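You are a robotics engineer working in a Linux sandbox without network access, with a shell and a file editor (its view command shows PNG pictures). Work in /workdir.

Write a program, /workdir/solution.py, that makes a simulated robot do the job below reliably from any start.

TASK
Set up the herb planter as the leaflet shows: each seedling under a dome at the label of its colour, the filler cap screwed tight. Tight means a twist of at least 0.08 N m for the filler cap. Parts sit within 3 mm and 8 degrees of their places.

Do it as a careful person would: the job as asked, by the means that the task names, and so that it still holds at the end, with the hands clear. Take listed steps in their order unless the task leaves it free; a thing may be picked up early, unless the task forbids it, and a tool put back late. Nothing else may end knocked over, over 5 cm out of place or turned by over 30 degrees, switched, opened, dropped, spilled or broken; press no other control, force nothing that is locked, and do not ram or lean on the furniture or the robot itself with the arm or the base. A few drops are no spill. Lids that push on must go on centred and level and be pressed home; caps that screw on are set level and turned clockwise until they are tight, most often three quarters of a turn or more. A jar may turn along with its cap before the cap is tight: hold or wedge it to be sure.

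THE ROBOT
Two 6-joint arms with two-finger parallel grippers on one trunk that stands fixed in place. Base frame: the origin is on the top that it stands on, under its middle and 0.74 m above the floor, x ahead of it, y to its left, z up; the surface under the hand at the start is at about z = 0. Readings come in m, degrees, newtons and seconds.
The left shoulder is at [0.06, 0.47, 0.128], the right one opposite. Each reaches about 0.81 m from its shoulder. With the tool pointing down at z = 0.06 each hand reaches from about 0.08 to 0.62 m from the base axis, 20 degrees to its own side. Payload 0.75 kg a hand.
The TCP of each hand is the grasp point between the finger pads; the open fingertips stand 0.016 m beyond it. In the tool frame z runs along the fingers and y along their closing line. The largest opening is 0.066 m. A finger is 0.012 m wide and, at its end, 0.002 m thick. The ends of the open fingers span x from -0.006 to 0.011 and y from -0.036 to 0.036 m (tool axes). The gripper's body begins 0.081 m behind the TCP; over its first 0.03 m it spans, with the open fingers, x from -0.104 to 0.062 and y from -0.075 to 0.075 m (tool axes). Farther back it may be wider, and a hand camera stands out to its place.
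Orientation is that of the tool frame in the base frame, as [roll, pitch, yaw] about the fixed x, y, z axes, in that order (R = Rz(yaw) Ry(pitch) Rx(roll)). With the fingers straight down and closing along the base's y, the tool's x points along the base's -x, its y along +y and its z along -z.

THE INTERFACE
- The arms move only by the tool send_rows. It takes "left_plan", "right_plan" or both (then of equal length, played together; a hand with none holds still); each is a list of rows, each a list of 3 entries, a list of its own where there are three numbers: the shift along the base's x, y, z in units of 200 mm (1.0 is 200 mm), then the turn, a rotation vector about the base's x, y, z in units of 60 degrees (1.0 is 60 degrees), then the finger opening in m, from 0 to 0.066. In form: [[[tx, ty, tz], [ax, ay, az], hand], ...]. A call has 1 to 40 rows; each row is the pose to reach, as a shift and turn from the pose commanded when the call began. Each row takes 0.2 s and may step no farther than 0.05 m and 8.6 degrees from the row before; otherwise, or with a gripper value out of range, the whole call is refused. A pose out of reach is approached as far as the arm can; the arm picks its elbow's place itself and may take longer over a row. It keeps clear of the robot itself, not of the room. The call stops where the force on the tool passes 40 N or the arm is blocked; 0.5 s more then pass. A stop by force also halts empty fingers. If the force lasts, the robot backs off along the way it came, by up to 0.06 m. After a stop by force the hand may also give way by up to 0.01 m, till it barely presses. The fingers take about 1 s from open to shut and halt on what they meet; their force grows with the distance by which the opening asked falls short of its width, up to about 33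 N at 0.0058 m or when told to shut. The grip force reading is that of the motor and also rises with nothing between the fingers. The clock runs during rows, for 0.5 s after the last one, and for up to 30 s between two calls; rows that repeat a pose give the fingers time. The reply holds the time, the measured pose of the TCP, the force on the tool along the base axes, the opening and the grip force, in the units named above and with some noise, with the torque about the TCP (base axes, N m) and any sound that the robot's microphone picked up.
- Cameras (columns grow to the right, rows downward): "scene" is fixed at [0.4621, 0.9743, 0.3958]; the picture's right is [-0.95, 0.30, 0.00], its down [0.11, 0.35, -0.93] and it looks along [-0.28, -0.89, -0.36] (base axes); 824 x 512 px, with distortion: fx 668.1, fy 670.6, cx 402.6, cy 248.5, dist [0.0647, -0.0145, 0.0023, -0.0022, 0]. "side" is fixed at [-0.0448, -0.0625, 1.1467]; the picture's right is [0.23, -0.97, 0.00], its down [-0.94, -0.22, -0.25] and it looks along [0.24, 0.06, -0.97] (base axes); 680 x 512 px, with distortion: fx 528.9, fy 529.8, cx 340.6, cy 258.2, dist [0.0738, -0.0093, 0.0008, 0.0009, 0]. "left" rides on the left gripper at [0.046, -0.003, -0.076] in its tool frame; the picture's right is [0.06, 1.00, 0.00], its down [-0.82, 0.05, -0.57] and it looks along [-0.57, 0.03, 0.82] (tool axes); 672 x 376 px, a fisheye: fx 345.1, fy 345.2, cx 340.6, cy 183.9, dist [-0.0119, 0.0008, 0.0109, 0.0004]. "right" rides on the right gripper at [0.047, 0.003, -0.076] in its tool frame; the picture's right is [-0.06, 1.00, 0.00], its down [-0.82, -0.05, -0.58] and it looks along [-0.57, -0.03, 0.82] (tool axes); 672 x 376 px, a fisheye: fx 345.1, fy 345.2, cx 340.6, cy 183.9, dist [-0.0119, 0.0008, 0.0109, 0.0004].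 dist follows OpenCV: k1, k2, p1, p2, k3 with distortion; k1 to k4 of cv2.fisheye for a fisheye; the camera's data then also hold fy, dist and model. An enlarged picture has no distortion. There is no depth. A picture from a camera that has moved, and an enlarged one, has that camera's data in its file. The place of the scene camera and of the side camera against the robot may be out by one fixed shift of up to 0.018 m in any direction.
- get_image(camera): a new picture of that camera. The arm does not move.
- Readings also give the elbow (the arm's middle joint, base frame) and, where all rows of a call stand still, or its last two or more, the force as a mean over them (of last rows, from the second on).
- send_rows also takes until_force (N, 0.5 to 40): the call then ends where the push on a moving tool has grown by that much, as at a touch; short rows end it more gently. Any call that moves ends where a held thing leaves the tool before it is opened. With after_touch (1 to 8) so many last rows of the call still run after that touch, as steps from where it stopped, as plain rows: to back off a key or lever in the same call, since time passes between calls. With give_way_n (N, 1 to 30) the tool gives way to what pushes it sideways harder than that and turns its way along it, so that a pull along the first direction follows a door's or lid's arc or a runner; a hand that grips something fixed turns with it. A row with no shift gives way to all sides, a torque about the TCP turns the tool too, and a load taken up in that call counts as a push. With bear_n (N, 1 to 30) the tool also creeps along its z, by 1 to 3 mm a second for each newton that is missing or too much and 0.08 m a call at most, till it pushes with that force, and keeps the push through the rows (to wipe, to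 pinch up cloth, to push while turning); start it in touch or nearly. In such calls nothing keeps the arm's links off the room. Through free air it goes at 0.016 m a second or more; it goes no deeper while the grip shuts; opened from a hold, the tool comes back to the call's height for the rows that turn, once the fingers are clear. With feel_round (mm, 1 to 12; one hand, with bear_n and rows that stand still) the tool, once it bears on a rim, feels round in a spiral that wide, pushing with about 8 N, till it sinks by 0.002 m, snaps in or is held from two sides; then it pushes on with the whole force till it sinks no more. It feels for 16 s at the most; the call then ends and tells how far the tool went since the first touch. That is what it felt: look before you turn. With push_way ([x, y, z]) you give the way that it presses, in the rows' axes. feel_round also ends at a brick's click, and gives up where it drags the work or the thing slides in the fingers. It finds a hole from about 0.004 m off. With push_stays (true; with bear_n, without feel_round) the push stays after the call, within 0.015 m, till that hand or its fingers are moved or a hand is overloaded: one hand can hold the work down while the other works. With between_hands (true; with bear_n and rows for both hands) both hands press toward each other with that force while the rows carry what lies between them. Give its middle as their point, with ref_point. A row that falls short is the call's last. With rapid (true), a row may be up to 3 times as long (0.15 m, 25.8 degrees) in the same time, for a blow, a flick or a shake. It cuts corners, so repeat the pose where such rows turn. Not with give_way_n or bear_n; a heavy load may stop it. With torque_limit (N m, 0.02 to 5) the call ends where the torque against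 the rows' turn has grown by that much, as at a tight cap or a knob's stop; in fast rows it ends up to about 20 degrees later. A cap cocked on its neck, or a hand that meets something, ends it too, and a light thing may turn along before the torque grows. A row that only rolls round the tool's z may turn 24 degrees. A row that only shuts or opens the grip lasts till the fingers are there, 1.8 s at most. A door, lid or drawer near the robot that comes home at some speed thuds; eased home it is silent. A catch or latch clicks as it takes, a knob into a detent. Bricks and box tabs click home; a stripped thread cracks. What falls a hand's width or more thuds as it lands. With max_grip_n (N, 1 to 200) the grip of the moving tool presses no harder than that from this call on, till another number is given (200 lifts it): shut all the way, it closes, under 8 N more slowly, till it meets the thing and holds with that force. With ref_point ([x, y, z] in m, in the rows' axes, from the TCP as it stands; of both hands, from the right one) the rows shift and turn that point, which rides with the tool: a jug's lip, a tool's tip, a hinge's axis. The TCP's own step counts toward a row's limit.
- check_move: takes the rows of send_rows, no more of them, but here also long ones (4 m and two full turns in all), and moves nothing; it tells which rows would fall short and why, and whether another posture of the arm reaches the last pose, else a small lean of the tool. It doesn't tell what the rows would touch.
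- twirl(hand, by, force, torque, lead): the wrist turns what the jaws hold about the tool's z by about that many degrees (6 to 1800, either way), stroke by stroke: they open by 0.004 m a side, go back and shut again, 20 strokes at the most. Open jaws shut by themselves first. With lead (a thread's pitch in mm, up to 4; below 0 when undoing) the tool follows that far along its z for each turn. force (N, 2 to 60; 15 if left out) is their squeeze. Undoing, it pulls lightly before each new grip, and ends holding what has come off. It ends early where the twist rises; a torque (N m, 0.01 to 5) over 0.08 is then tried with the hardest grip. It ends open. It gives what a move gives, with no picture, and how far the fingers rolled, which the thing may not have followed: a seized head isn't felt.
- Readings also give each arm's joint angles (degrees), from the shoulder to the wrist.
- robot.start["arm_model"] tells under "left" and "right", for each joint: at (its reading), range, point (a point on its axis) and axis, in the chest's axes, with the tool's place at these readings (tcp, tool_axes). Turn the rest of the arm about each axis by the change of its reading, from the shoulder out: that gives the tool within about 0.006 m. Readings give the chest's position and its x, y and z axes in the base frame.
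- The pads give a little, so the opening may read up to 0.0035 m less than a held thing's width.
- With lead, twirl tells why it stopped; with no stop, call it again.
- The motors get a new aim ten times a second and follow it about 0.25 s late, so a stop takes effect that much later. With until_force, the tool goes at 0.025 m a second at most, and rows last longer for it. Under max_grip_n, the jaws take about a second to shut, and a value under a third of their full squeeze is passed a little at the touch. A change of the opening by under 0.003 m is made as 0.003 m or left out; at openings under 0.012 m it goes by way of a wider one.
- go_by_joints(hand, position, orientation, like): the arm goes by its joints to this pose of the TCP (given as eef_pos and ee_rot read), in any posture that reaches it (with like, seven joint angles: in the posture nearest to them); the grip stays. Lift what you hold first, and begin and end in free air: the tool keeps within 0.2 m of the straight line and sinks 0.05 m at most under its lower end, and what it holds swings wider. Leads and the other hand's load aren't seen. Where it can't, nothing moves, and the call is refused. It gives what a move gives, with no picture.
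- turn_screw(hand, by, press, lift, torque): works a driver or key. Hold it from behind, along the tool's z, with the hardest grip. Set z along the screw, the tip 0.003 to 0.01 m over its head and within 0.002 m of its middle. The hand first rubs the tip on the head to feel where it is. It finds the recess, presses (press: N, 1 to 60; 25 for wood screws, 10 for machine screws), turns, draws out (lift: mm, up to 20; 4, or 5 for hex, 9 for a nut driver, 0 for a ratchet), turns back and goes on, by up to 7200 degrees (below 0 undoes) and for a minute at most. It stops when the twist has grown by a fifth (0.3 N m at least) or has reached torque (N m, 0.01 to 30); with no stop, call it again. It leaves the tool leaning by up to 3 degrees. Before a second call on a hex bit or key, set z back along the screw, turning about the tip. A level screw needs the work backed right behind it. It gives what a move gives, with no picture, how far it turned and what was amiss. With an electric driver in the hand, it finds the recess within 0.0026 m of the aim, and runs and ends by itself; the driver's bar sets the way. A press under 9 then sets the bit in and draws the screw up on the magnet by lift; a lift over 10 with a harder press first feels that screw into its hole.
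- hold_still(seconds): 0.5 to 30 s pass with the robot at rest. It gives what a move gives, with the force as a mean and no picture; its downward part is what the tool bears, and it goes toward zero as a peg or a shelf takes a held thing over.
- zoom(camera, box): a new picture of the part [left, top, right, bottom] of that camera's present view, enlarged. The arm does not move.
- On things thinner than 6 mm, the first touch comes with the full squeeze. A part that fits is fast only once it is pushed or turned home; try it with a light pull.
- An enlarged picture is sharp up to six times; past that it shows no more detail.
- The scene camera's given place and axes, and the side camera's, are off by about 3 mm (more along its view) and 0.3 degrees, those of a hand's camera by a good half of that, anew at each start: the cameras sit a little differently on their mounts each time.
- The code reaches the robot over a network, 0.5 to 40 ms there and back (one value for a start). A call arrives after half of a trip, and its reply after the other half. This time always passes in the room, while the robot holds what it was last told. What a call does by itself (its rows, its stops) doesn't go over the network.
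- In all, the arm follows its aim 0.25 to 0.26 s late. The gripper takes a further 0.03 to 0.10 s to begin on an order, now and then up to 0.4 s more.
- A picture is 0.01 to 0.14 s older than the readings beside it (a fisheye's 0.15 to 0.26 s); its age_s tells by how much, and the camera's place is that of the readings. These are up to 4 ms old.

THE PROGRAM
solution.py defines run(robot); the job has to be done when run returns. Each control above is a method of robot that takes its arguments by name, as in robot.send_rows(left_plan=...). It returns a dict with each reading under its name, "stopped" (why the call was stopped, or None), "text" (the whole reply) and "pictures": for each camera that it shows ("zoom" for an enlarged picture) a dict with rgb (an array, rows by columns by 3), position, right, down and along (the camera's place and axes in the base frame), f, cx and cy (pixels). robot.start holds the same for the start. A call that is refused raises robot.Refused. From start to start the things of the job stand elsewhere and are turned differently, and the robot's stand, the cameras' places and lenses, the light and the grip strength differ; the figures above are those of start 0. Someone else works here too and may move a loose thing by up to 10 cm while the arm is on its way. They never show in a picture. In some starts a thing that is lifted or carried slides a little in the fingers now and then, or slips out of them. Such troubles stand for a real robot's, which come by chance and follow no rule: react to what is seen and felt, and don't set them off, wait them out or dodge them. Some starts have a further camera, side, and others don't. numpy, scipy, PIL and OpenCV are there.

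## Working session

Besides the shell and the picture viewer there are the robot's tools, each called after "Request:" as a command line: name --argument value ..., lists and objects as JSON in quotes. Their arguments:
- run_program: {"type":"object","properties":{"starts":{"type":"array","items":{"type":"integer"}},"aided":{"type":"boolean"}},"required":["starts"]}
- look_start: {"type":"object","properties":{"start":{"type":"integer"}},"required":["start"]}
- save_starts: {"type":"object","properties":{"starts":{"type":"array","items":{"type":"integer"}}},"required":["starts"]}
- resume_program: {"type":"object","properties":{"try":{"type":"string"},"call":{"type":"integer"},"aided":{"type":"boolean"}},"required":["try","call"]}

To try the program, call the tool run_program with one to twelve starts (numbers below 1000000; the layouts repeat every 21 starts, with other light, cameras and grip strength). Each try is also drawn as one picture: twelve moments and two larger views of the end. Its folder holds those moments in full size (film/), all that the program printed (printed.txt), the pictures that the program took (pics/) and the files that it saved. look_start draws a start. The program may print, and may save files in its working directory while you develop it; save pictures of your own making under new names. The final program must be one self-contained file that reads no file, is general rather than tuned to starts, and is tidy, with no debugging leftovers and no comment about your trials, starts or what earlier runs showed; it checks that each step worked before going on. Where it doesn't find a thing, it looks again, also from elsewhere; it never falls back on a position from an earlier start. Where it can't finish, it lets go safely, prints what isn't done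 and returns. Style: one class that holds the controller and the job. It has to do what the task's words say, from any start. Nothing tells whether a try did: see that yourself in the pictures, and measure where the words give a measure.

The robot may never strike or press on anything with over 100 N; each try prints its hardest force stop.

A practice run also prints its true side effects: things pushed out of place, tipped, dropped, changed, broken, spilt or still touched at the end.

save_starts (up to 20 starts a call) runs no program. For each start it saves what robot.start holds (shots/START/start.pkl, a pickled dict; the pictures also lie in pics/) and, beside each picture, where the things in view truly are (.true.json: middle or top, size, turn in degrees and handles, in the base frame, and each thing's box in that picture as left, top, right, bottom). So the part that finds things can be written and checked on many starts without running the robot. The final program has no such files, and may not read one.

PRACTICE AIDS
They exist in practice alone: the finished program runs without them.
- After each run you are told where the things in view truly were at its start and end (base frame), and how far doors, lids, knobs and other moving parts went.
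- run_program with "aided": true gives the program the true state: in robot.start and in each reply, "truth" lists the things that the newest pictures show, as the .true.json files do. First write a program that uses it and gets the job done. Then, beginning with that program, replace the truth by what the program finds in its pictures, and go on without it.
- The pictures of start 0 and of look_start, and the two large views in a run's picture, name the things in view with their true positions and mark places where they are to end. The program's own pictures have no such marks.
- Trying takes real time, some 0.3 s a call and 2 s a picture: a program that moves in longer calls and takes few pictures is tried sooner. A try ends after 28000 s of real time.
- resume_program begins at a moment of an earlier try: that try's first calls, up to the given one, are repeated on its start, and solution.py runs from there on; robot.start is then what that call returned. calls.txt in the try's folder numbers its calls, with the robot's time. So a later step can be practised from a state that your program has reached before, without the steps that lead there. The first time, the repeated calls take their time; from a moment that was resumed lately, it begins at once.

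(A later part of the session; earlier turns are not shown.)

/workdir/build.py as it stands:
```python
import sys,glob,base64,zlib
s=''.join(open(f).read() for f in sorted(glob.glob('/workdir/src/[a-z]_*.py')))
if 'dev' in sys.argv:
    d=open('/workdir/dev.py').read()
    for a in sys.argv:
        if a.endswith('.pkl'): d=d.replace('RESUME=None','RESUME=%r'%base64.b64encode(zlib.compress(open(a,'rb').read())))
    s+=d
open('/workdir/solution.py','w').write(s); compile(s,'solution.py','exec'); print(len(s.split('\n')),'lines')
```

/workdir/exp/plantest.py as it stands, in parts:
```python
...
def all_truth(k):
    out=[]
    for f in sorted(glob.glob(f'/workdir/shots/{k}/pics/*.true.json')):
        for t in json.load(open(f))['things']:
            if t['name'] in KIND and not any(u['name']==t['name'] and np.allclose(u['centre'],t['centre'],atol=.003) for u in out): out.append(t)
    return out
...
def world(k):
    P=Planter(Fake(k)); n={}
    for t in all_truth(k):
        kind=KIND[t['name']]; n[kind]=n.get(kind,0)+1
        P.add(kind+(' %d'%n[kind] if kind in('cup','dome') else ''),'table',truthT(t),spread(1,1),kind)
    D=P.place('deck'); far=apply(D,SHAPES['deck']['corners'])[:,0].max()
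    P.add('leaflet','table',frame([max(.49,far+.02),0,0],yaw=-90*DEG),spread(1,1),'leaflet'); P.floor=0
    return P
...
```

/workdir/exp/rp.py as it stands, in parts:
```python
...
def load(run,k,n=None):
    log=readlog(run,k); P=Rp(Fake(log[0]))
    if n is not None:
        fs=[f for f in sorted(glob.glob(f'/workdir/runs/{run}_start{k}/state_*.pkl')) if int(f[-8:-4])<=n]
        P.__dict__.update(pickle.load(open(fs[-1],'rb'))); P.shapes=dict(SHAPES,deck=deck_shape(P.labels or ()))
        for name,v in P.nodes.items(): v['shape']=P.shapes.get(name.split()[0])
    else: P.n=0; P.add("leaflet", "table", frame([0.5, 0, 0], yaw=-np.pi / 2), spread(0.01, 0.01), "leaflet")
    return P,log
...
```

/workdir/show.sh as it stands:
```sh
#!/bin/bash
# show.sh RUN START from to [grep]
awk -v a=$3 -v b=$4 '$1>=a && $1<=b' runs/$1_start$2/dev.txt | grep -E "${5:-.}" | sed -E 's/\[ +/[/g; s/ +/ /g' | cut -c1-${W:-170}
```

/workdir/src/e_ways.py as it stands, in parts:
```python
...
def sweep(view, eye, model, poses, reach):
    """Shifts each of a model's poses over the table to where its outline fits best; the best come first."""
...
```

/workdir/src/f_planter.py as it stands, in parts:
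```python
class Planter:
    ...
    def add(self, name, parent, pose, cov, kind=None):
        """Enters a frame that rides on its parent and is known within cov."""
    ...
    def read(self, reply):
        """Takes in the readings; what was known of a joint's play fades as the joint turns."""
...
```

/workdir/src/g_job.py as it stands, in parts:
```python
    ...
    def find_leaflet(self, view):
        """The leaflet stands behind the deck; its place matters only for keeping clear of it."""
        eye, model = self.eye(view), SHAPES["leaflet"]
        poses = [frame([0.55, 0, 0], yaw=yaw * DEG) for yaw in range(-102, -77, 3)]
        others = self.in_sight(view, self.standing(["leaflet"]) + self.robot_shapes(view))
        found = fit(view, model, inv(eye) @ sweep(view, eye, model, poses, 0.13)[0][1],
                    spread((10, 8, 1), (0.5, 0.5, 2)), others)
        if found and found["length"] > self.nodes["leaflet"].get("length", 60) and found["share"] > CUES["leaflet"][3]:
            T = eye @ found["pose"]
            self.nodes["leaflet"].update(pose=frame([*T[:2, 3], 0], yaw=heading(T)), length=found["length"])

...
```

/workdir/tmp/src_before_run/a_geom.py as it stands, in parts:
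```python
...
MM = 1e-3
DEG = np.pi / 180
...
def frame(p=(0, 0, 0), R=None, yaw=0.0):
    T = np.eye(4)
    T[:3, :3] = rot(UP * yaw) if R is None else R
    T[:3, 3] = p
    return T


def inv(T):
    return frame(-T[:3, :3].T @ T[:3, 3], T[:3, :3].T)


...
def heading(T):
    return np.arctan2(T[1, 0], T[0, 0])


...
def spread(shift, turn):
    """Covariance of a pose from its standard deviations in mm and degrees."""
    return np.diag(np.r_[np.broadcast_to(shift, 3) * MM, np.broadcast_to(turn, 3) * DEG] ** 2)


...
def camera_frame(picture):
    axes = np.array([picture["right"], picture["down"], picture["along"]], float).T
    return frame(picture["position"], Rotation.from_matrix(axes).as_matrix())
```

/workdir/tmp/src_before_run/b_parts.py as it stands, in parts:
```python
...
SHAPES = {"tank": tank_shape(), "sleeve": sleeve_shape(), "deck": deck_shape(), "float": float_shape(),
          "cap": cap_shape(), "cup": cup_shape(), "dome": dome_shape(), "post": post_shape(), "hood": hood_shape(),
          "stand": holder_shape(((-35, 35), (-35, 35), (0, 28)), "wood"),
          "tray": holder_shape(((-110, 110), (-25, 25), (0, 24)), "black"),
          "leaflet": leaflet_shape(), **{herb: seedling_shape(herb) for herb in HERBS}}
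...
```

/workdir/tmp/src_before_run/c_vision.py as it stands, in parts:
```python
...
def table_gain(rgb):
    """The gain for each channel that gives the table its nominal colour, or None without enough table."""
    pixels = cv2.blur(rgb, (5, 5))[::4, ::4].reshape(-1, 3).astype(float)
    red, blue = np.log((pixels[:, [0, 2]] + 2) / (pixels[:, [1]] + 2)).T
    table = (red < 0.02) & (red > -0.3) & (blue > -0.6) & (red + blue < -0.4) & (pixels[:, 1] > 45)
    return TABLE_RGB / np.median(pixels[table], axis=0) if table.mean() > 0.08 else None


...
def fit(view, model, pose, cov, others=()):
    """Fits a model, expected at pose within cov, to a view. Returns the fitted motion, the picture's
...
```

```bash
cd /workdir && cat > exp/leaf.py <<'E'
import sys
exec(open('/workdir/exp/plantest.py').read().split("if __name__")[0])
res={}
for k in range(20):
    st=pickle.load(open(f'/workdir/shots/{k}/start.pkl','rb')); out=[]
    for cam in ('side','scene'):
        if cam not in st['pictures']: continue
        pic=st['pictures'][cam]; g=table_gain(pic['rgb']); view=dict(rgb=(pic['rgb']*g).astype(np.float32),lens=pic,maps={},blur=1.0)
        eye=camera_frame(pic); model=SHAPES['leaflet']
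        poses=[frame([0.55,0,0],yaw=y*DEG) for y in range(-105,-74,3)]
        sc,T=sweep(view,eye,model,poses,.22)[0]
        f=fit(view,model,inv(eye)@T,spread((15,15,1),(.5,.5,2)))
        T=eye@f['pose']; out.append('%s %.2f sh %.2f %s %.0f'%(cam,sc,f['share'],T[:2,3]/MM,heading(T)/DEG))
        if f['share']>res.get(k,(0,))[0]: res[k]=(f['share'],T[0,3],T[1,3],heading(T))
    D=[t for t in all_truth(k) if t['name']=='planter deck']
    print(k,D[0]['centre'][:2] if D else None,' | '.join(out))
pickle.dump(res,open('exp/leaf.pkl','wb'))
E
python3 exp/leaf.py
```

```text
0 [0.384, 0.065] side 0.88 sh 0.73 [497.41  36.93] -87 | scene 0.60 sh 0.38 [486.87  58.25] -87
1 [0.438, 0.067] side 0.74 sh 0.73 [549.42  41.4 ] -89 | scene 0.52 sh 0.58 [540.63  36.11] -90Traceback (most recent call last):
  File "/workdir/exp/leaf.py", line 8, in <module>
    pic=st['pictures'][cam]; g=table_gain(pic['rgb']); view=dict(rgb=(pic['rgb']*g).astype(np.float32),lens=pic,maps={},blur=1.0)
                                                                      ~~~~~~~~~~^~
TypeError: unsupported operand type(s) for *: 'int' and 'NoneType'
```

```bash
cd /workdir && sed -i "s/g=table_gain(pic\['rgb'\]);/g=table_gain(pic['rgb']); g=1.0 if g is None else g;/" exp/leaf.py && python3 exp/leaf.py
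```

```text
0 [0.384, 0.065] side 0.88 sh 0.73 [497.41  36.93] -87 | scene 0.60 sh 0.38 [486.87  58.25] -87
1 [0.438, 0.067] side 0.74 sh 0.73 [549.42  41.4 ] -89 | scene 0.52 sh 0.58 [540.63  36.11] -90
2 [0.424, -0.035] side 0.77 sh 0.82 [550.87  34.72] -88 | scene 0.55 sh 0.48 [564.86   8.59] -88
3 [0.45, -0.05] side 0.73 sh 0.64 [536.34   0.79] -89 | scene 0.54 sh 0.24 [562.36 -89.38] -79
4 [0.401, -0.071] side 0.74 sh 0.70 [528.75 -86.27] -88 | scene 0.54 sh 0.63 [ 535.26 -107.83] -91
5 [0.41, -0.026] side 0.67 sh 0.65 [520.06  56.65] -90 | scene 0.49 sh 0.56 [511.78 -18.16] -90
6 [0.432, 0.066] side 0.77 sh 0.69 [532.76  45.29] -90 | scene 0.52 sh 0.57 [539.47  13.18] -92
7 [0.426, -0.158] side 0.67 sh 0.66 [ 546.05 -121.93] -90 | scene 0.50 sh 0.40 [548.59   0.83] -90
8 [0.417, 0.016] side 0.82 sh 0.76 [552.31   1.43] -88 | scene 0.71 sh 0.58 [561.68 -43.77] -88
9 [0.422, -0.158] side 0.65 sh 0.67 [549.91 -95.54] -90 | scene 0.58 sh 0.53 [ 551.18 -182.31] -90
10 [0.446, -0.114] side 0.67 sh 0.49 [563.92 -28.63] -91 | scene 0.50 sh 0.19 [606.1  -63.36] -104
11 [0.445, -0.017] side 0.62 sh 0.66 [568.42  15.37] -88 | scene 0.72 sh 0.56 [561.63 -39.64] -87
12 [0.402, -0.055] side 0.66 sh 0.59 [ 524.7  -140.16] -95 | scene 0.57 sh 0.29 [767.44 -16.57] -84
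13 [0.442, -0.09] side 0.78 sh 0.71 [537.67 -90.48] -91 | scene 0.56 sh 0.39 [531.62 -19.11] -91
14 [0.429, -0.093] side 0.68 sh 0.68 [ 535.48 -118.08] -95 | scene 0.53 sh 0.62 [765.03  58.48] -88
15 [0.449, -0.016] side 0.78 sh 0.76 [560.1   20.62] -90 | scene 0.53 sh 0.52 [577.51  -7.52] -91
16 [0.404, -0.066] side 0.71 sh 0.72 [ 561.86 -112.12] -90 | scene 0.48 sh 0.55 [573.49 -71.59] -89
17 [0.414, -0.058] side 0.74 sh 0.65 [561.23  67.9 ] -89 | scene 0.67 sh 0.63 [578.06  43.28] -90
18 [0.429, -0.061] side 0.67 sh 0.70 [545.88 -75.98] -87 | scene 0.36 sh 0.21 [554.5 141.7] -87
19 [0.423, -0.078] side 0.67 sh 0.74 [ 522.33 -124.68] -87 | scene 0.64 sh 0.48 [ 528.81 -156.67] -87
```

```bash
cd /workdir && python3 - <<'E'
import re
p='src/g_job.py'; s=open(p).read()
s=s.replace("sweep(view, eye, model, poses, 0.13)","sweep(view, eye, model, poses, 0.18)")
open(p,'w').write(s)
p='exp/plantest.py'; s=open(p).read()
s=s.replace("P.add('leaflet','table',frame([max(.49,far+.02),0,0],yaw=-90*DEG)","lf=pickle.load(open('/workdir/exp/leaf.pkl','rb'))[k]\n    P.add('leaflet','table',frame([lf[1],lf[2],0],yaw=lf[3])")
open(p,'w').write(s)
E
python3 exp/plantest.py 12 & (python3 build.py dev && timeout 500 python3 exp/dry.py 0 | tail -5); wait
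```

```text
1881 lines
    kind=name.split()[0]; c=[t for t in s.truth if KIND.get(t['name'])==kind.replace('stand','post')]; t=c[min(len(c)-1,int(name[-1])-1 if ' ' in name else 0)]
                                                                                                         ~^^^^^^^^^^^^^^^^^^^^^^^^^^^^^^^^^^^^^^^^^^^^^^^^^^^^^
IndexError: list index out of range

calls 13 real 2
12 7s green: l+29(1.5) | hood: l+22x(3.2)@0.35,-0.00,135 r+0x(0.4)
```

```bash
cd /workdir && cat exp/dry.py; timeout 500 python3 exp/dry.py 12 | tail -5
```

```text
# dry run: a perfect robot with blank pictures, to catch coding errors
import sys,os,pickle
os.chdir('/workdir/tmp'); exec(open('/workdir/solution.py').read())
class R:
    class Refused(Exception): pass
    def __init__(s,k):
        import json,glob
        s.start=pickle.load(open(f'/workdir/shots/{k}/start.pkl','rb')); s.T={h:read_frame(s.start,h) for h in HANDS}; s.w={h:.066 for h in HANDS}
        out=[]
        for f in sorted(glob.glob(f'/workdir/shots/{k}/pics/*.true.json')):
            for t in json.load(open(f))['things']:
                if not any(u['name']==t['name'] and np.allclose(u['centre'],t['centre'],atol=.003) for u in out): out.append(t)
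        s.start['truth']=out; s.M={h:inv(s.T[h])@camera_frame(s.start['pictures'][h]) for h in HANDS}
    def reply(s):
        r=dict(stopped=None,text='',t=0,left_ft_torque=0,right_ft_torque=0,left_contact_force=0,right_contact_force=0)
        for h in HANDS: r.update({h+'_eef_pos':s.T[h][:3,3],h+'_ee_rot':Rotation.from_matrix(s.T[h][:3,:3]).as_euler('xyz',degrees=True),h+'_grip_width':s.w[h]})
        return r
    def send_rows(s,**k):
        for h in HANDS:
            if h+'_plan' in k:
                rows=k[h+'_plan']; p,Q=np.zeros(3),np.eye(3); assert len(rows)<=40
                for a,b,c in rows:
                    P,W=np.array(a)*.2,rot(np.array(b)*60*DEG); assert np.linalg.norm(P-p)<=.05 and np.linalg.norm(rotvec(W@Q.T))<=8.6*DEG; p,Q=P,W
                s.T[h]=frame(s.T[h][:3,3]+p,Q@s.T[h][:3,:3]); s.w[h]=c or D.cur
        return dict(s.reply(),stopped='torque' if 'torque_limit' in k and np.random.rand()<.3 else None)
    def twirl(s,**k): return s.reply()
    def get_image(s,camera):
        C=s.T[camera]@s.M[camera]; return dict(text='',pictures={camera:dict(s.start['pictures'][camera],position=C[:3,3],right=C[:3,0],down=C[:3,1],along=C[:3,2])})
    def zoom(s,camera,box): return dict(text='',pictures=dict(zoom=s.get_image(camera)['pictures'][camera]))
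class Dry(Dev):
    def track(s,view,name,leeway=None): return True
    def search(s,view,name):
        kind=name.split()[0]; c=[t for t in s.truth if KIND.get(t['name'])==kind.replace('stand','post')]; t=c[min(len(c)-1,int(name[-1])-1 if ' ' in name else 0)]
        s.add(name,'table',truthT(t),spread(1,1),kind)
    def read_labels(s,view): s.labels=list(HERBS)
    def find_sleeve(s,view): super().find_sleeve(view); s.add("sleeve","tank",seat(STEM_HOLE,0),spread(.1,.1),"sleeve")
    def find_post(s,view): super().find_post(view); s.search(view,'post')
    def screw_cap(s): super().screw_cap(); return True
    def leads(s,hand,q): return np.zeros(6),np.zeros(6)
    def learn_leads(s,*a): pass
    def close_on(s,hand,name,hold): s.cur=np.linalg.norm(hold[:2,1]*HANDLING[s.nodes[name]['kind']]['width']); super().close_on(hand,name,hold)
D=Dry(R(int(sys.argv[1]))); D.run()
The planter is set up.
calls 427 real 25
```

Request:
run_program --starts '[0,3,4,7,9,12,13,15]' --aided true

```text
start 0: the program ran to its end; ended at 2042 s after 806 calls; force stops 0; side effects: none; picture: runs/011_start0/film.png
truly, at the start (base frame, m): planter tank middle [0.218, 0.074, 0.035], turned -94.0 degrees; level float middle [0.525, -0.233, 0.045], turned 39.0 degrees; planter deck middle [0.384, 0.065, 0.021], turned -91.0 degrees; planting cup middle [0.071, 0.277, 0.024], turned -131.0 degrees; basil seedling middle [0.31, 0.299, 0.044], turned -90.0 degrees; seedling dome middle [0.275, -0.158, 0.035], turned -106.0 degrees; planting cup middle [0.178, 0.311, 0.024], turned 155.0 degrees; shiso seedling middle [0.328, 0.536, 0.04], turned -144.0 degrees; seedling dome middle [0.171, -0.136, 0.035], turned -81.0 degrees; planting cup middle [0.217,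 0.411, 0.024], turned 12.0 degrees; chive seedling middle [0.31, 0.45, 0.044], turned -136.0 degrees; seedling dome middle [0.051, -0.32, 0.035], turned -74.0 degrees; lamp post middle [0.289, -0.376, 0.084], turned -126.0 degrees; lamp hood middle [0.423, 0.374, 0.015], turned -91.0 degrees; filler cap middle [0.367, -0.197, 0.008], turned -136.0 degrees; post holder middle [0.289, -0.376, 0.014], turned -126.0 degrees
truly, at the end (base frame, m): planter tank middle [0.218, 0.074, 0.035], turned -94.0 degrees; level float middle [0.249, -0.053, 0.053], turned 111.0 degrees; planter deck middle [0.218, 0.073, 0.085], turned -94.0 degrees; planting cup middle [0.2, -0.011, 0.066], turned -120.0 degrees; basil seedling middle [0.211, 0.157, 0.086], turned -123.0 degrees; seedling dome middle [0.201, -0.011, 0.116], turned -95.0 degrees; planting cup middle [0.211, 0.158, 0.066], turned 135.0 degrees; shiso seedling middle [0.206, 0.072, 0.086], turned 133.0 degrees; seedling dome middle [0.211, 0.157, 0.116], turned 93.0 degrees; planting cup middle [0.205, 0.073, 0.066], turned -22.0 degrees; chive seedling middle [0.2, -0.013, 0.086], turned 146.0 degrees; seedling dome middle [0.206, 0.074, 0.116], turned 118.0 degrees; lamp post middle [0.261, 0.07, 0.159], turned -93.0 degrees; lamp hood middle [0.405, 0.063, 0.015], turned -61.0 degrees; filler cap middle [0.267, 0.196, 0.086], turned 119.0 degrees; seedling holder middle [0.31, 0.374, 0.012], turned -90.0 degrees
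cap: the cap is not where it was
post: the tank is not where it was
post: the tank is not where it was
post: the tank is not where it was
post: the post does not go home
post: the post does not go home
post: no free way for the right arm
post: the post does not go home
post: the post does not go home
post: the post does not go home
hood: the hood does not go home
hood: the hood does not go home
hood: the hood does not go home
hood: the left arm was stopped: stopped in row 6 (left hand): the held thing left the tool; the commanded pose is now the measured one
hood: the hood is not where it was
hood: the hood was moved
hood: the hood does not go home
hood: the hood does not go home
hood: the hood does not go home
hood: the hood does not go home
hood: the hood does not go home
Not done: hood
calls 806 real 2337

start 3: the program ran to its end; ended at 1657 s after 697 calls; force stops 0; side effects: none; picture: runs/011_start3/film.png
truly, at the start (base frame, m): planter tank middle [0.284, -0.068, 0.035], turned -93.0 degrees; level float middle [0.435, -0.293, 0.045], turned 37.0 degrees; planter deck middle [0.45, -0.05, 0.021], turned -92.0 degrees; planting cup middle [0.089, 0.112, 0.024], turned 129.0 degrees; basil seedling middle [0.174, 0.103, 0.04], turned 98.0 degrees; seedling dome middle [0.114, -0.246, 0.035], turned 17.0 degrees; planting cup middle [0.223, 0.18, 0.024], turned -98.0 degrees; shiso seedling middle [0.339, 0.363, 0.044], turned -50.0 degrees; seedling dome middle [0.248, -0.347, 0.035], turned 170.0 degrees; planting cup middle [0.214, 0.391, 0.024], turned 125.0 degrees; chive seedling middle [0.346, 0.288, 0.044], turned -15.0 degrees; seedling dome middle [0.22, -0.463, 0.035], turned 149.0 degrees; lamp post middle [0.449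, -0.389, 0.084], turned -74.0 degrees; lamp hood middle [0.561, 0.314, 0.015], turned 2.0 degrees; filler cap middle [0.352, -0.32, 0.008], turned 59.0 degrees; seedling holder middle [0.346, 0.288, 0.012], turned -85.0 degrees
truly, at the end (base frame, m): planter tank middle [0.283, -0.067, 0.035], turned -92.0 degrees; level float middle [0.317, -0.192, 0.053], turned 20.0 degrees; planter deck middle [0.283, -0.067, 0.085], turned -92.0 degrees; planting cup middle [0.268, -0.151, 0.066], turned -110.0 degrees; basil seedling middle [0.275, 0.017, 0.086], turned 107.0 degrees; seedling dome middle [0.268, -0.15, 0.116], turned 0.0 degrees; planting cup middle [0.271, -0.066, 0.066], turned 94.0 degrees; shiso seedling middle [0.272, -0.066, 0.086], turned 129.0 degrees; seedling dome middle [0.275, 0.018, 0.116], turned 63.0 degrees; planting cup middle [0.275, 0.019, 0.066], turned 100.0 degrees; chive seedling middle [0.269, -0.15, 0.086], turned 148.0 degrees; seedling dome middle [0.271, -0.067, 0.116], turned -124.0 degrees; lamp post middle [0.325, -0.068, 0.159], turned -92.0 degrees; lamp hood middle [0.293, -0.067, 0.228], turned -92.0 degrees; filler cap middle [0.328, 0.058, 0.086], turned 148.0 degrees; seedling holder middle [0.346, 0.288, 0.012], turned -85.0 degrees
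dome 1: the dome 1 does not go home
dome 2: the dome 2 is not where it was
post: the post does not go home
post: the post does not go home
hood: the fingers met something at the hood
hood: no free way for the right arm
hood: no free way for the right arm
hood: no free way for the right arm
hood: no free way for the right arm
hood: no free way for the right arm
Not done: hood
calls 697 real 1966

start 4: the program ran to its end; ended at 1659 s after 582 calls; force stops 0; side effects: none; picture: runs/011_start4/film.png
truly, at the start (base frame, m): planter tank middle [0.175, -0.021, 0.035], turned 106.0 degrees; level float middle [0.447, -0.395, 0.045], turned -35.0 degrees; planter deck middle [0.401, -0.071, 0.021], turned -87.0 degrees; planting cup middle [0.117, 0.22, 0.024], turned -64.0 degrees; basil seedling middle [0.338, 0.149, 0.044], turned -93.0 degrees; seedling dome middle [0.215, -0.247, 0.035], turned 33.0 degrees; planting cup middle [0.155, 0.361, 0.024], turned 86.0 degrees; shiso seedling middle [0.445, 0.328, 0.04], turned 164.0 degrees; seedling dome middle [0.303, -0.311, 0.035], turned 84.0 degrees; planting cup middle [0.227, 0.275, 0.024], turned -76.0 degrees; chive seedling middle [0.342, 0.224, 0.044], turned -23.0 degrees; seedling dome middle [0.208, -0.373, 0.035], turned 152.0 degrees; lamp post middle [0.341, -0.514, 0.084], turned -55.0 degrees; lamp hood middle [0.567, 0.302, 0.015], turned 85.0 degrees; filler cap middle [0.384, -0.385, 0.008], turned -162.0 degrees; seedling holder middle [0.342, 0.224, 0.012], turned -93.0 degrees
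truly, at the end (base frame, m): planter tank middle [0.176, -0.021, 0.035], turned 106.0 degrees; level float middle [0.103, 0.087, 0.053], turned -169.0 degrees; planter deck middle [0.176, -0.021, 0.085], turned 106.0 degrees; planting cup middle [0.188, -0.018, 0.066], turned -17.0 degrees; basil seedling middle [0.212, -0.1, 0.086], turned 29.0 degrees; seedling dome middle [0.212, -0.099, 0.116], turned 49.0 degrees; planting cup middle [0.163, 0.064, 0.066], turned 59.0 degrees; shiso seedling middle [0.188, -0.018, 0.086], turned 105.0 degrees; seedling dome middle [0.163, 0.065, 0.116], turned -24.0 degrees; planting cup middle [0.212, -0.1, 0.066], turned 45.0 degrees; chive seedling middle [0.164, 0.063, 0.086], turned -52.0 degrees; seedling dome middle [0.188, -0.018, 0.116], turned -161.0 degrees; lamp post middle [0.135, -0.032, 0.159], turned 106.0 degrees; lamp hood middle [0.165, -0.023, 0.228], turned 106.0 degrees; filler cap middle [0.172, -0.153, 0.086], turned 88.0 degrees; post holder middle [0.341, -0.514, 0.014], turned -55.0 degrees
float: the float is not where it was
post: the tank is not where it was
post: the tank is not where it was
post: the tank is not where it was
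post: the tank is not where it was
post: the tank is not where it was
post: the tank is not where it was
post: the tank is not where it was
The planter is set up.
calls 582 real 1945

start 7: the program ran to its end; ended at 1857 s after 748 calls; force stops 0; side effects: none; picture: runs/011_start7/film.png
truly, at the start (base frame, m): planter tank middle [0.189, -0.105, 0.035], turned -80.0 degrees; level float middle [0.337, -0.444, 0.045], turned -82.0 degrees; planter deck middle [0.426, -0.158, 0.021], turned -88.0 degrees; planting cup middle [0.286, 0.144, 0.024], turned -95.0 degrees; basil seedling middle [0.361, 0.046, 0.04], turned -32.0 degrees; seedling dome middle [0.175, -0.339, 0.035], turned -55.0 degrees; planting cup middle [0.216, 0.367, 0.024], turned -15.0 degrees; shiso seedling middle [0.258, 0.268, 0.04], turned 15.0 degrees; seedling dome middle [0.242, -0.45, 0.035], turned -2.0 degrees; planting cup middle [0.465, 0.041, 0.024], turned -92.0 degrees; chive seedling middle [0.149, 0.225, 0.04], turned -68.0 degrees; seedling dome middle [0.206, -0.591, 0.035], turned 162.0 degrees; lamp post middle [0.352, -0.51, 0.084], turned -87.0 degrees; lamp hood middle [0.55, 0.276, 0.015], turned 8.0 degrees; filler cap middle [0.401, -0.378, 0.008], turned 6.0 degrees; seedling holder middle [0.36, 0.224, 0.012], turned -90.0 degrees
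truly, at the end (base frame, m): planter tank middle [0.189, -0.105, 0.035], turned -80.0 degrees; level float middle [0.249, -0.221, 0.053], turned 4.0 degrees; planter deck middle [0.189, -0.106, 0.085], turned -80.0 degrees; planting cup middle [0.177, -0.109, 0.066], turned 111.0 degrees; basil seedling middle [0.162, -0.026, 0.086], turned -51.0 degrees; seedling dome middle [0.162, -0.025, 0.116], turned -29.0 degrees; planting cup middle [0.162, -0.025, 0.066], turned -64.0 degrees; shiso seedling middle [0.178, -0.11, 0.086], turned -169.0 degrees; seedling dome middle [0.193, -0.191, 0.116], turned 54.0 degrees; planting cup middle [0.193, -0.191, 0.066], turned 55.0 degrees; chive seedling middle [0.193, -0.193, 0.086], turned 109.0 degrees; seedling dome middle [0.177, -0.109, 0.116], turned -82.0 degrees; lamp post middle [0.23, -0.099, 0.159], turned 100.0 degrees; lamp hood middle [0.2, -0.104, 0.227], turned -80.0 degrees; filler cap middle [0.206, 0.025, 0.086], turned -117.0 degrees; post holder middle [0.352, -0.51, 0.014], turned -87.0 degrees
hood: the hood does not go home
Not done: hood
calls 748 real 2131

start 9: the program ran to its end; ended at 1662 s after 583 calls; force stops 1, the hardest at 40 N; side effects: hp post is still touched; picture: runs/011_start9/film.png
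truly, at the start (base frame, m): planter tank middle [0.241, -0.072, 0.035], turned -101.0 degrees; level float middle [0.362, -0.439, 0.045], turned 142.0 degrees; planter deck middle [0.422, -0.158, 0.021], turned -91.0 degrees; planting cup middle [0.192, 0.223, 0.024], turned -145.0 degrees; basil seedling middle [0.475, 0.084, 0.04], turned -54.0 degrees; seedling dome middle [0.108, -0.305, 0.035], turned -176.0 degrees; planting cup middle [0.271, 0.401, 0.024], turned 74.0 degrees; shiso seedling middle [0.34, 0.3, 0.044], turned -62.0 degrees; seedling dome middle [0.292, -0.345, 0.035], turned -149.0 degrees; planting cup middle [0.081, 0.32, 0.024], turned -164.0 degrees; chive seedling middle [0.33, 0.225, 0.044], turned -27.0 degrees; seedling dome middle [0.245, -0.491, 0.035], turned -10.0 degrees; lamp post middle [0.459, -0.473, 0.084], turned -70.0 degrees; lamp hood middle [0.469, 0.283, 0.015], turned 90.0 degrees; filler cap middle [0.413, -0.367, 0.008], turned -116.0 degrees; seedling holder middle [0.33, 0.225, 0.012], turned -97.0 degrees
truly, at the end (base frame, m): planter tank middle [0.242, -0.073, 0.035], turned -101.0 degrees; level float middle [0.255, -0.202, 0.053], turned 160.0 degrees; planter deck middle [0.242, -0.073, 0.085], turned -101.0 degrees; planting cup middle [0.248, 0.013, 0.066], turned -156.0 degrees; basil seedling middle [0.248, 0.012, 0.086], turned 54.0 degrees; seedling dome middle [0.215, -0.154, 0.116], turned 173.0 degrees; planting cup middle [0.231, -0.071, 0.066], turned -132.0 degrees; shiso seedling middle [0.231, -0.072, 0.086], turned 46.0 degrees; seedling dome middle [0.249, 0.013, 0.116], turned 125.0 degrees; planting cup middle [0.214, -0.154, 0.066], turned 48.0 degrees; chive seedling middle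 [0.215, -0.155, 0.086], turned 141.0 degrees; seedling dome middle [0.231, -0.071, 0.116], turned 54.0 degrees; lamp post middle [0.282, -0.089, 0.184], turned 60.0 degrees; lamp hood middle [0.469, 0.283, 0.015], turned 90.0 degrees; filler cap middle [0.308, 0.042, 0.086], turned -38.0 degrees; seedling holder middle [0.33, 0.225, 0.012], turned -97.0 degrees
post: the tank is not where it was
post: the tank is not where it was
post: the tank is not where it was
post: the tank is not where it was
post: the tank is not where it was
post: the tank is not where it was
post: the tank is not where it was
post: the tank is not where it was
post: the tank is not where it was
post: the tank is not where it was
the right arm was stopped: stopped in row 8 (right hand): the force on the tool passed its limit at 40 N (the readings are from after the stop); the commanded pose is now the measured one
Not done: post, hood
calls 583 real 1935

start 12: the program ran to its end; ended at 1680 s after 589 calls; force stops 1, the hardest at 40 N; side effects: hp post is still touched; picture: runs/011_start12/film.png
truly, at the start (base frame, m): planter tank middle [0.232, -0.067, 0.035], turned 93.0 degrees; level float middle [0.328, -0.253, 0.045], turned 31.0 degrees; planter deck middle [0.402, -0.055, 0.021], turned 90.0 degrees; planting cup middle [0.054, 0.187, 0.024], turned 149.0 degrees; basil seedling middle [0.376, 0.176, 0.044], turned -90.0 degrees; seedling dome middle [0.219, -0.286, 0.035], turned -27.0 degrees; planting cup middle [0.075, 0.087, 0.024], turned 28.0 degrees; shiso seedling middle [0.169, 0.361, 0.04], turned -115.0 degrees; seedling dome middle [0.317, -0.331, 0.035], turned -155.0 degrees; planting cup middle [0.153, 0.219, 0.024], turned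 69.0 degrees; chive seedling middle [0.376, 0.251, 0.044], turned -20.0 degrees; seedling dome middle [0.236, -0.434, 0.035], turned 168.0 degrees; lamp post middle [0.38, -0.491, 0.084], turned -106.0 degrees; lamp hood middle [0.633, 0.259, 0.015], turned -96.0 degrees; filler cap middle [0.449, -0.391, 0.008], turned 89.0 degrees; seedling holder middle [0.376, 0.251, 0.012], turned -90.0 degrees
truly, at the end (base frame, m): planter tank middle [0.232, -0.067, 0.035], turned 93.0 degrees; level float middle [0.187, 0.056, 0.053], turned -176.0 degrees; planter deck middle [0.232, -0.066, 0.085], turned 92.0 degrees; planting cup middle [0.248, -0.151, 0.066], turned -15.0 degrees; basil seedling middle [0.249, -0.152, 0.086], turned 105.0 degrees; seedling dome middle [0.244, -0.066, 0.116], turned -10.0 degrees; planting cup middle [0.24, 0.019, 0.066], turned 46.0 degrees; shiso seedling middle [0.243, -0.065, 0.086], turned 66.0 degrees; seedling dome middle [0.249, -0.151, 0.116], turned -124.0 degrees; planting cup middle [0.244, -0.065, 0.066], turned -64.0 degrees; chive seedling middle [0.24, 0.019, 0.086], turned -48.0 degrees; seedling dome middle [0.24, 0.019, 0.116], turned -10.0 degrees; lamp post middle [0.199, -0.054, 0.182], turned -104.0 degrees; lamp hood middle [0.633, 0.259, 0.015], turned -96.0 degrees; filler cap middle [0.196, -0.194, 0.086], turned -42.0 degrees; seedling holder middle [0.376, 0.251, 0.012], turned -90.0 degrees
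float: the float is not where it was
dome 1: the dome 1 is not where it was
post: the tank is not where it was
post: the tank is not where it was
post: the post does not go home
post: the tank is not where it was
post: the tank is not where it was
post: the tank is not where it was
post: the tank is not where it was
post: the tank is not where it was
post: the tank is not where it was
post: the tank is not where it was
the right arm was stopped: stopped in row 9 (right hand): the force on the tool passed its limit at 40 N (the readings are from after the stop); the commanded pose is now the measured one
Not done: post, hood
calls 589 real 1959

start 13: the program ran to its end; ended at 1885 s after 787 calls; force stops 0; side effects: none; picture: runs/011_start13/film.png
truly, at the start (base frame, m): planter tank middle [0.277, -0.091, 0.035], turned -93.0 degrees; level float middle [0.296, -0.46, 0.045], turned -129.0 degrees; planter deck middle [0.442, -0.09, 0.021], turned -91.0 degrees; planting cup middle [0.1, 0.27, 0.024], turned 133.0 degrees; basil seedling middle [0.161, 0.079, 0.04], turned -26.0 degrees; seedling dome middle [0.169, -0.337, 0.035], turned -101.0 degrees; planting cup middle [0.262, 0.186, 0.024], turned -74.0 degrees; shiso seedling middle [0.125, 0.168, 0.04], turned 165.0 degrees; seedling dome middle [0.267, -0.344, 0.035], turned 122.0 degrees; planting cup middle [0.391, 0.414, 0.024], turned 94.0 degrees; chive seedling middle [0.381, 0.218, 0.044], turned -16.0 degrees; seedling dome middle [0.195, -0.578, 0.035], turned 143.0 degrees; lamp post middle [0.415, -0.447, 0.084], turned -63.0 degrees; lamp hood middle [0.569, 0.25, 0.015], turned -2.0 degrees; filler cap middle [0.453, -0.359, 0.008], turned -141.0 degrees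; seedling holder middle [0.381, 0.218, 0.012], turned -86.0 degrees
truly, at the end (base frame, m): planter tank middle [0.277, -0.091, 0.035], turned -93.0 degrees; level float middle [0.309, -0.217, 0.053], turned -58.0 degrees; planter deck middle [0.278, -0.09, 0.085], turned -93.0 degrees; planting cup middle [0.262, -0.174, 0.066], turned -47.0 degrees; basil seedling middle [0.271, -0.007, 0.086], turned -15.0 degrees; seedling dome middle [0.266, -0.089, 0.116], turned -90.0 degrees; planting cup middle [0.266, -0.089, 0.066], turned 111.0 degrees; shiso seedling middle [0.266, -0.088, 0.086], turned -34.0 degrees; seedling dome middle [0.271, -0.006, 0.116], turned 164.0 degrees; planting cup middle [0.271, -0.006, 0.066], turned 44.0 degrees; chive seedling middle [0.261, -0.176, 0.086], turned 103.0 degrees; seedling dome middle [0.262, -0.174, 0.116], turned -115.0 degrees; lamp post middle [0.32, -0.093, 0.159], turned 87.0 degrees; lamp hood middle [0.289, -0.091, 0.228], turned -93.0 degrees; filler cap middle [0.326, 0.033, 0.086], turned -129.0 degrees; post holder middle [0.415, -0.447, 0.014], turned -63.0 degrees
cup 2: the cup 2 is not where it was
hood: the fingers met something at the hood
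hood: the hood does not go home
hood: the hood does not go home
Not done: hood
calls 787 real 2226

start 15: the program ran to its end; ended at 826 s after 194 calls; force stops 0; side effects: none; picture: runs/011_start15/film.png
truly, at the start (base frame, m): planter tank middle [0.265, 0.044, 0.035], turned 94.0 degrees; level float middle [0.207, -0.4, 0.045], turned 167.0 degrees; planter deck middle [0.449, -0.016, 0.021], turned -96.0 degrees; planting cup middle [0.267, 0.405, 0.024], turned -52.0 degrees; basil seedling middle [0.357, 0.272, 0.044], turned -90.0 degrees; seedling dome middle [0.151, -0.198, 0.035], turned -109.0 degrees; planting cup middle [0.375, 0.537, 0.024], turned 121.0 degrees; shiso seedling middle [0.358, 0.422, 0.044], turned -55.0 degrees; seedling dome middle [0.257, -0.31, 0.035], turned -80.0 degrees; planting cup middle [0.081, 0.301, 0.024], turned -155.0 degrees; chive seedling middle [0.262, 0.321, 0.04], turned 174.0 degrees; seedling dome middle [0.453, -0.366, 0.035], turned 1.0 degrees; lamp post middle [0.498, -0.253, 0.084], turned -89.0 degrees; lamp hood middle [0.463, 0.323, 0.015], turned -101.0 degrees; filler cap middle [0.326, -0.158, 0.008], turned 177.0 degrees; seedling holder middle [0.358, 0.347, 0.012], turned -90.0 degrees
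truly, at the end (base frame, m): planter tank middle [0.265, 0.044, 0.035], turned 94.0 degrees; level float middle [0.207, -0.4, 0.045], turned 167.0 degrees; planter deck middle [0.449, -0.016, 0.021], turned -96.0 degrees; planting cup middle [0.267, 0.405, 0.024], turned -52.0 degrees; basil seedling middle [0.357, 0.272, 0.044], turned -90.0 degrees; seedling dome middle [0.151, -0.198, 0.035], turned -109.0 degrees; planting cup middle [0.375, 0.537, 0.024], turned 121.0 degrees; shiso seedling middle [0.358, 0.422, 0.044], turned -55.0 degrees; seedling dome middle [0.257, -0.31, 0.035], turned -80.0 degrees; planting cup middle [0.081, 0.301, 0.024], turned -155.0 degrees; chive seedling middle [0.262, 0.321, 0.04], turned 174.0 degrees; seedling dome middle [0.453, -0.366, 0.035], turned 1.0 degrees; lamp post middle [0.498, -0.253, 0.084], turned -89.0 degrees; lamp hood middle [0.463, 0.323, 0.015], turned -101.0 degrees; filler cap middle [0.326, -0.158, 0.008], turned 177.0 degrees; seedling holder middle [0.358, 0.347, 0.012], turned -90.0 degrees
Not done: float, deck, cap, cup 1, cup 2, cup 3, green, purple, yellow, dome 1, dome 2, dome 3, post, hood
calls 194 real 718
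```

```bash
cd /workdir; for k in 0 3 4 7 9 12 13; do echo $k $(grep -E "STATE before (post|hood)" runs/011_start$k/dev.txt | awk '{print $6,$7}'); done; a=$(grep "STATE before post" runs/011_start4/dev.txt | awk '{print $7}'); W=200 ./show.sh 011 4 $a $((a+22))
```

```text
0 post 371 hood 568
3 post 423 hood 481
4 post 353 hood 549
7 post 366 hood 393
9 post 356
12 post 357
13 post 416 hood 444
 353 910 1074 look right tcp [162.96 58.83 192.81]
 353 910 1074 deck True sh 0.89 len 292 shown 0.58 chi 1.1 d [0.06 0.10 0.29] [0.08 0.15 -0.13] err [-1.35 0.27 2.95] tilt 0.0/0 yaw 0.3
 353 910 1074 tray True sh 1.00 len 45 shown 0.32 chi 0.3 d [0.31 0.06 0.18] [-0.04 -0.02 0.04] err [-1.08 -0.01 0.02] tilt 0.0/0 yaw 0.3
 353 910 1074 green False sh 0.00 len 0 shown 0.38 chi 0.0 d [-0.00 -0.05 0.00] [0.01 -0.00 0.00] err [-1.74 -0.19 -0.15] tilt 0.3/0
 353 910 1074 purple False sh 0.00 len 0 shown 0.40 chi 0.0 d [0.01 -0.05 0.00] [0.01 0.00 0.00] err [-1.87 -0.09 -0.14] tilt 0.3/0
 353 910 1074 yellow False sh 0.00 len 0 shown 0.92 chi 0.0 d [-0.06 -0.07 -0.02] [0.02 -0.01 -0.00] err [-1.52 0.56 -0.28] tilt 0.3/0
 353 910 1074 cup 1 False sh 0.39 len 16 shown 0.41 chi 0.3 d [0.17 -0.03 -0.07] [0.07 0.09 0.00] err [-2.08 0.27 -0.29] tilt 0.2/0
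 353 910 1074 cup 2 False sh 0.30 len 23 shown 0.63 chi 15.6 d [-1.12 0.17 0.41] [0.01 -0.42 -0.01] err [-1.71 -0.09 -0.32] tilt 0.0/0
 353 910 1075 cup 3 False sh 0.44 len 45 shown 0.76 chi 0.2 d [0.07 -0.06 0.25] [0.01 0.02 -0.00] err [-0.83 -0.07 -0.13] tilt 0.3/0
 353 910 1075 cap True sh 0.98 len 29 shown 1.00 chi 0.4 d [-0.16 0.02 0.09] [-0.03 -0.39 0.00] err [-1.49 -0.51 0.21] tilt 1.1/0
 353 910 1075 dome 1 True sh 0.77 len 55 shown 0.87 chi 10.6 d [1.54 0.43 -0.74] [0.36 -0.32 -0.00] err [-2.01 0.45 -1.03] tilt 0.2/0
 353 910 1075 dome 2 True sh 0.86 len 84 shown 1.00 chi 15.8 d [1.94 -0.01 0.54] [0.15 -1.32 0.01] err [-1.94 0.73 -0.76] tilt 0.4/0
 353 910 1075 dome 3 True sh 0.93 len 98 shown 1.00 chi 0.3 d [-0.26 -0.09 -0.02] [0.18 0.36 -0.00] err [-1.22 -0.37 -0.56] tilt 0.3/0
 353 910 1075 DONE dome 3 [0.17 -0.14 0.07] [0.14 0.15 -0.01] {'name': 'seedling dome', 'centre': [0.163, 0.065, 0.116], 'size': [0.058, 0.058, 0.069], 'yaw': -24.0, 'tilt': 0, 'foot_top_z': [0.081, 0
 353 910 1075 STATE before post 353
 353 910 1075 PLAN post right lean 0 cost 0.1 None
 355 926 1085 travel right miss [-0.05 -0.04 -0.03 0.05 -0.01 -0.19] q [-9.57 -13.82 109.96 0.82 83.25 48.14]
 356 926 1088 look right tcp [341.26 -516.53 202.64]
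 356 926 1088 post True sh 0.96 len 58 shown 0.87 chi 2.0 d [-0.02 0.83 0.62] [0.10 -0.10 0.15] err [-1.95 -0.13 0.12] tilt 0.1/0 yaw -0.4
 356 926 1088 stand True sh 1.00 len 48 shown 0.65 chi 0.7 d [-0.07 0.53 0.11] [0.00 -0.02 0.03] err [-1.76 -0.24 -0.00] tilt 0.0/0 yaw -0.4
 357 928 1089 steer right free miss [-1.05 0.00 -0.40] rot [0.03 0.01 0.16] z 185.2 lag [-0.17 -0.79 0.02 0.08 -0.18 -0.03]
 358 928 1091 look right tcp [342.23 -516.98 185.55]
 358 928 1092 post True sh 0.96 len 56 shown 0.84 chi 1.1 d [-0.15 0.35 0.47] [0.01 0.04 -0.08] err [-1.97 -0.18 0.18] tilt 0.1/0 yaw -0.4
 358 928 1092 stand True sh 1.00 len 51 shown 0.64 chi 0.4 d [-0.17 -0.03 -0.14] [0.01 -0.08 -0.04] err [-1.79 -0.24 -0.00] tilt 0.0/0 yaw -0.4
 359 930 1093 steer right touch miss [0.33 0.07 -0.58] rot [0.04 -0.01 0.00] z 153.2 lag [-0.10 -0.56 -0.12 -0.02 -0.20 0.19]
 360 932 1095 grip right 0.0000 width 10.9
 361 935 1097 steer right free miss [0.44 -0.74 0.30] rot [-0.03 -0.09 -0.04] z 198.9 lag [-0.10 -0.92 -0.58 -0.04 0.14 -0.13]
 363 948 1109 travel right miss [-0.20 0.01 0.32 0.10 -0.31 0.20] q [80.50 19.03 54.47 1.25 105.29 -24.16]
 364 948 1111 look right tcp [130.00 -29.80 274.38]
 364 948 1111 deck True sh 0.86 len 93 shown 0.20 chi 0.7 d [-0.31 -0.51 -0.23] [0.02 -0.03 0.02] err [-1.52 0.47 2.95] tilt 0.0/0 yaw 0.3
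 364 948 1111 purple False sh 0.00 len 0 shown 0.48 chi 0.0 d [-0.02 -0.01 -0.00] [0.01 -0.00 0.00] err [-2.01 0.27 -0.12] tilt 0.3/0
 364 948 1111 cup 2 False sh 0.27 len 16 shown 0.60 chi 0.1 d [0.07 0.01 0.05] [0.02 0.03 0.00] err [-1.85 0.27 -0.31] tilt 0.0/0
 364 948 1112 cup 3 False sh 0.46 len 7 shown 0.16 chi 0.0 d [-0.02 -0.02 -0.01] [0.00 -0.00 -0.00] err [-0.97 0.30 -0.13] tilt 0.3/0
 364 948 1112 dome 2 True sh 0.86 len 51 shown 0.78 chi 1.8 d [0.03 -0.63 -0.66] [-0.39 0.12 0.00] err [-1.71 0.74 -0.80] tilt 0.5/0
 364 948 1112 dome 3 True sh 1.00 len 14 shown 0.19 chi 6.4 d [-1.29 0.17 -0.88] [0.02 0.27 0.01] err [-1.01 -0.61 -1.02] tilt 0.5/0
 364 948 1112 post True sh 0.88 len 54 shown 0.87 chi 15.0 d [0.84 -0.53 -1.75] [0.01 0.08 -3.91] err [-1.40 0.05 -0.48] tilt 0.3/0 yaw -1.8
 365 950 1115 steer right free miss [-0.71 -1.31 2.44] rot [0.10 -0.11 -0.10] z 264.9 lag [-0.05 -1.75 -0.13 0.08 -0.03 -0.15]
 366 950 1117 look right tcp [132.12 -29.55 262.50]
 366 950 1117 deck True sh 0.83 len 91 shown 0.19 chi 1.2 d [-0.25 0.34 -0.36] [0.08 -0.13 0.15] err [-1.63 0.45 2.95] tilt 0.0/0 yaw 0.3
 366 950 1117 tray True sh 0.97 len 24 shown 0.25 chi 0.5 d [0.45 0.27 0.12] [0.00 -0.01 -0.01] err [-1.25 0.02 0.03] tilt 0.0/0 yaw 0.3
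 366 950 1117 purple False sh 0.00 len 0 shown 0.48 chi 0.0 d [0.01 0.01 0.00] [-0.00 0.00 -0.00] err [-2.07 0.15 -0.12] tilt 0.3/0
 366 950 1117 cup 2 False sh 0.29 len 17 shown 0.58 chi 0.3 d [0.11 0.15 0.08] [-0.09 0.04 -0.01] err [-1.91 0.16 -0.31] tilt 0.0/0
 366 950 1117 dome 2 True sh 0.79 len 51 shown 0.78 chi 0.6 d [-0.10 -0.29 -0.31] [-0.23 0.05 0.00] err [-1.76 0.62 -0.77] tilt 0.5/0
 366 950 1117 post True sh 0.87 len 60 shown 0.89 chi 2.5 d [0.03 -0.18 -0.63] [-0.05 -0.19 -1.12] err [-1.89 0.35 -0.67] tilt 0.1/0 yaw -2.2
 366 950 1117 doubt deck post 0.47
 367 959 1123 travel left miss [-0.07 0.02 -0.08 -0.03 -0.23 0.07] q [-50.19 -1.35 109.21 -47.65 63.55 88.30]
 368 959 1125 look left tcp [205.05 89.40 197.89]
 368 959 1126 deck False sh 0.57 len 86 shown 0.36 chi 0.3 d [0.11 0.11 0.04] [-0.08 -0.12 -0.03] err [-1.55 0.31 2.95] tilt 0.0/0 yaw 0.3
 368 959 1126 green False sh 0.00 len 0 shown 0.39 chi 0.0 d [0.11 0.05 -0.14] [-0.00 -0.02 -0.01] err [-1.85 0.02 -0.14] tilt 0.3/0
 368 959 1126 purple False sh 0.02 len 0 shown 0.38 chi 0.0 d [0.08 -0.05 -0.09] [0.01 -0.01 0.00] err [-2.04 0.11 -0.12] tilt 0.3/0
 368 959 1126 cup 1 False sh 0.35 len 16 shown 0.47 chi 0.0 d [0.08 0.12 -0.07] [-0.04 -0.01 -0.02] err [-2.18 0.48 -0.28] tilt 0.2/0
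 368 959 1126 cup 2 False sh 0.37 len 25 shown 0.53 chi 0.4 d [-0.22 0.38 0.16] [0.02 -0.11 -0.01] err [-1.88 0.12 -0.31] tilt 0.0/0
 368 959 1126 dome 1 True sh 0.73 len 33 shown 0.60 chi 3.6 d [1.20 -0.15 -1.58] [0.00 -0.13 -0.01] err [-2.00 0.83 -1.14] tilt 0.2/0
 368 959 1126 dome 2 True sh 0.72 len 74 shown 1.00 chi 3.2 d [0.57 -1.09 0.62] [-0.21 0.29 -0.06] err [-1.63 0.97 -0.81] tilt 0.5/0
 368 959 1126 dome 3 True sh 0.91 len 67 shown 0.55 chi 12.0 d [-0.28 0.78 1.34] [-0.04 -0.33 0.11] err [-1.08 -0.62 -0.03] tilt 0.5/0
 368 959 1127 deck False sh 0.57 len 84 shown 0.35 chi 0.4 d [-0.81 0.40 0.89] [-0.08 0.04 -0.10] err [-1.41 0.59 2.96] tilt 0.0/0 yaw 0.3
 368 959 1127 green False sh 0.00 len 0 shown 0.39 chi 0.1 d [-0.61 0.19 0.77] [-0.01 0.09 -0.02] err [-1.66 0.32 -0.13] tilt 0.3/0
 368 959 1127 purple False sh 0.02 len 0 shown 0.38 chi 0.1 d [-0.63 0.08 0.66] [-0.01 0.07 0.01] err [-1.90 0.40 -0.10] tilt 0.3/0
 368 959 1127 cup 1 False sh 0.34 len 16 shown 0.47 chi 0.3 d [-0.85 0.53 0.98] [-0.06 0.09 -0.07] err [-2.00 0.78 -0.28] tilt 0.2/0
 368 959 1127 cup 2 False sh 0.38 len 24 shown 0.51 chi 2.6 d [-1.19 2.11 2.47] [-0.11 0.23 -0.06] err [-1.74 0.41 -0.30] tilt 0.0/0
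 368 959 1127 dome 1 True sh 0.72 len 33 shown 0.61 chi 0.2 d [1.16 -0.16 0.21] [-0.01 -0.00 0.03] err [-1.94 1.37 -1.17] tilt 0.2/0
 368 959 1127 dome 2 True sh 0.80 len 83 shown 1.00 chi 8.5 d [1.78 -2.02 2.27] [-0.20 0.09 -0.41] err [-0.46 2.84 -0.72] tilt 0.5/0
 368 959 1128 dome 3 True sh 0.91 len 66 shown 0.55 chi 6.2 d [-1.34 1.63 -0.76] [-0.03 -0.51 0.33] err [0.02 0.18 -0.01] tilt 0.3/0
 368 959 1128 deck False sh 0.57 len 85 shown 0.36 chi 0.2 d [-1.82 1.03 0.07] [-0.19 0.06 0.10] err [-0.61 1.45 2.97] tilt 0.0/0 yaw 0.1
 368 959 1128 green False sh 0.00 len 0 shown 0.39 chi 0.0 d [-0.73 0.37 0.54] [-0.01 0.07 -0.05] err [-1.14 1.06 -0.12] tilt 0.3/0
 368 959 1129 purple False sh 0.02 len 0 shown 0.39 chi 0.0 d [-1.04 0.35 0.45] [-0.01 0.06 -0.00] err [-1.09 1.23 -0.09] tilt 0.3/0
 368 959 1129 cup 1 False sh 0.34 len 15 shown 0.47 chi 0.1 d [-1.41 0.72 0.49] [-0.12 0.08 -0.16] err [-1.48 1.52 -0.27] tilt 0.2/0
 368 959 1129 cup 2 False sh 0.31 len 13 shown 0.36 chi 1.0 d [-3.94 -0.39 -2.72] [0.15 -0.48 -0.03] err [-0.93 1.23 -0.29] tilt 0.0/0
 368 959 1129 dome 1 True sh 0.83 len 38 shown 0.61 chi 0.3 d [2.41 -0.37 1.04] [0.34 0.02 0.24] err [-1.43 3.86 -1.25] tilt 0.1/0
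 368 959 1129 dome 2 True sh 0.77 len 81 shown 1.00 chi 3.2 d [-0.28 -1.17 0.79] [-0.29 -0.09 -0.63] err [0.88 3.00 -0.67] tilt 0.6/0
 368 959 1129 dome 3 True sh 0.88 len 65 shown 0.55 chi 7.3 d [-1.83 2.13 -1.49] [-0.18 -0.31 0.51] err [1.08 0.27 -0.09] tilt 0.2/0
 368 959 1129 TROUBLE RuntimeError: the tank is not where it was
 369 964 1134 grip right 0.0000 width 10.9
 371 976 1146 travel right miss [0.20 0.17 0.01 0.12 -0.05 0.04] q [7.01 -24.65 100.43 0.92 103.47 9.03]
 373 988 1158 travel left miss [0.08 0.11 0.14 -0.14 -0.08 -0.15] q [-89.20 24.01 46.33 5.77 108.73 -73.13]
 374 988 1160 look left tcp [86.56 8.93 285.13]
 374 988 1161 deck False sh 0.58 len 103 shown 0.44 chi 3.1 d [-0.64 1.89 0.20] [-0.13 0.12 0.49] err [0.16 1.59 2.98] tilt 0.0/0 yaw -0.1
 375 999 1173 travel left miss [0.01 -0.18 0.59 -0.08 -0.63 0.03] q [-64.24 24.59 43.56 -4.57 110.68 68.61]
```

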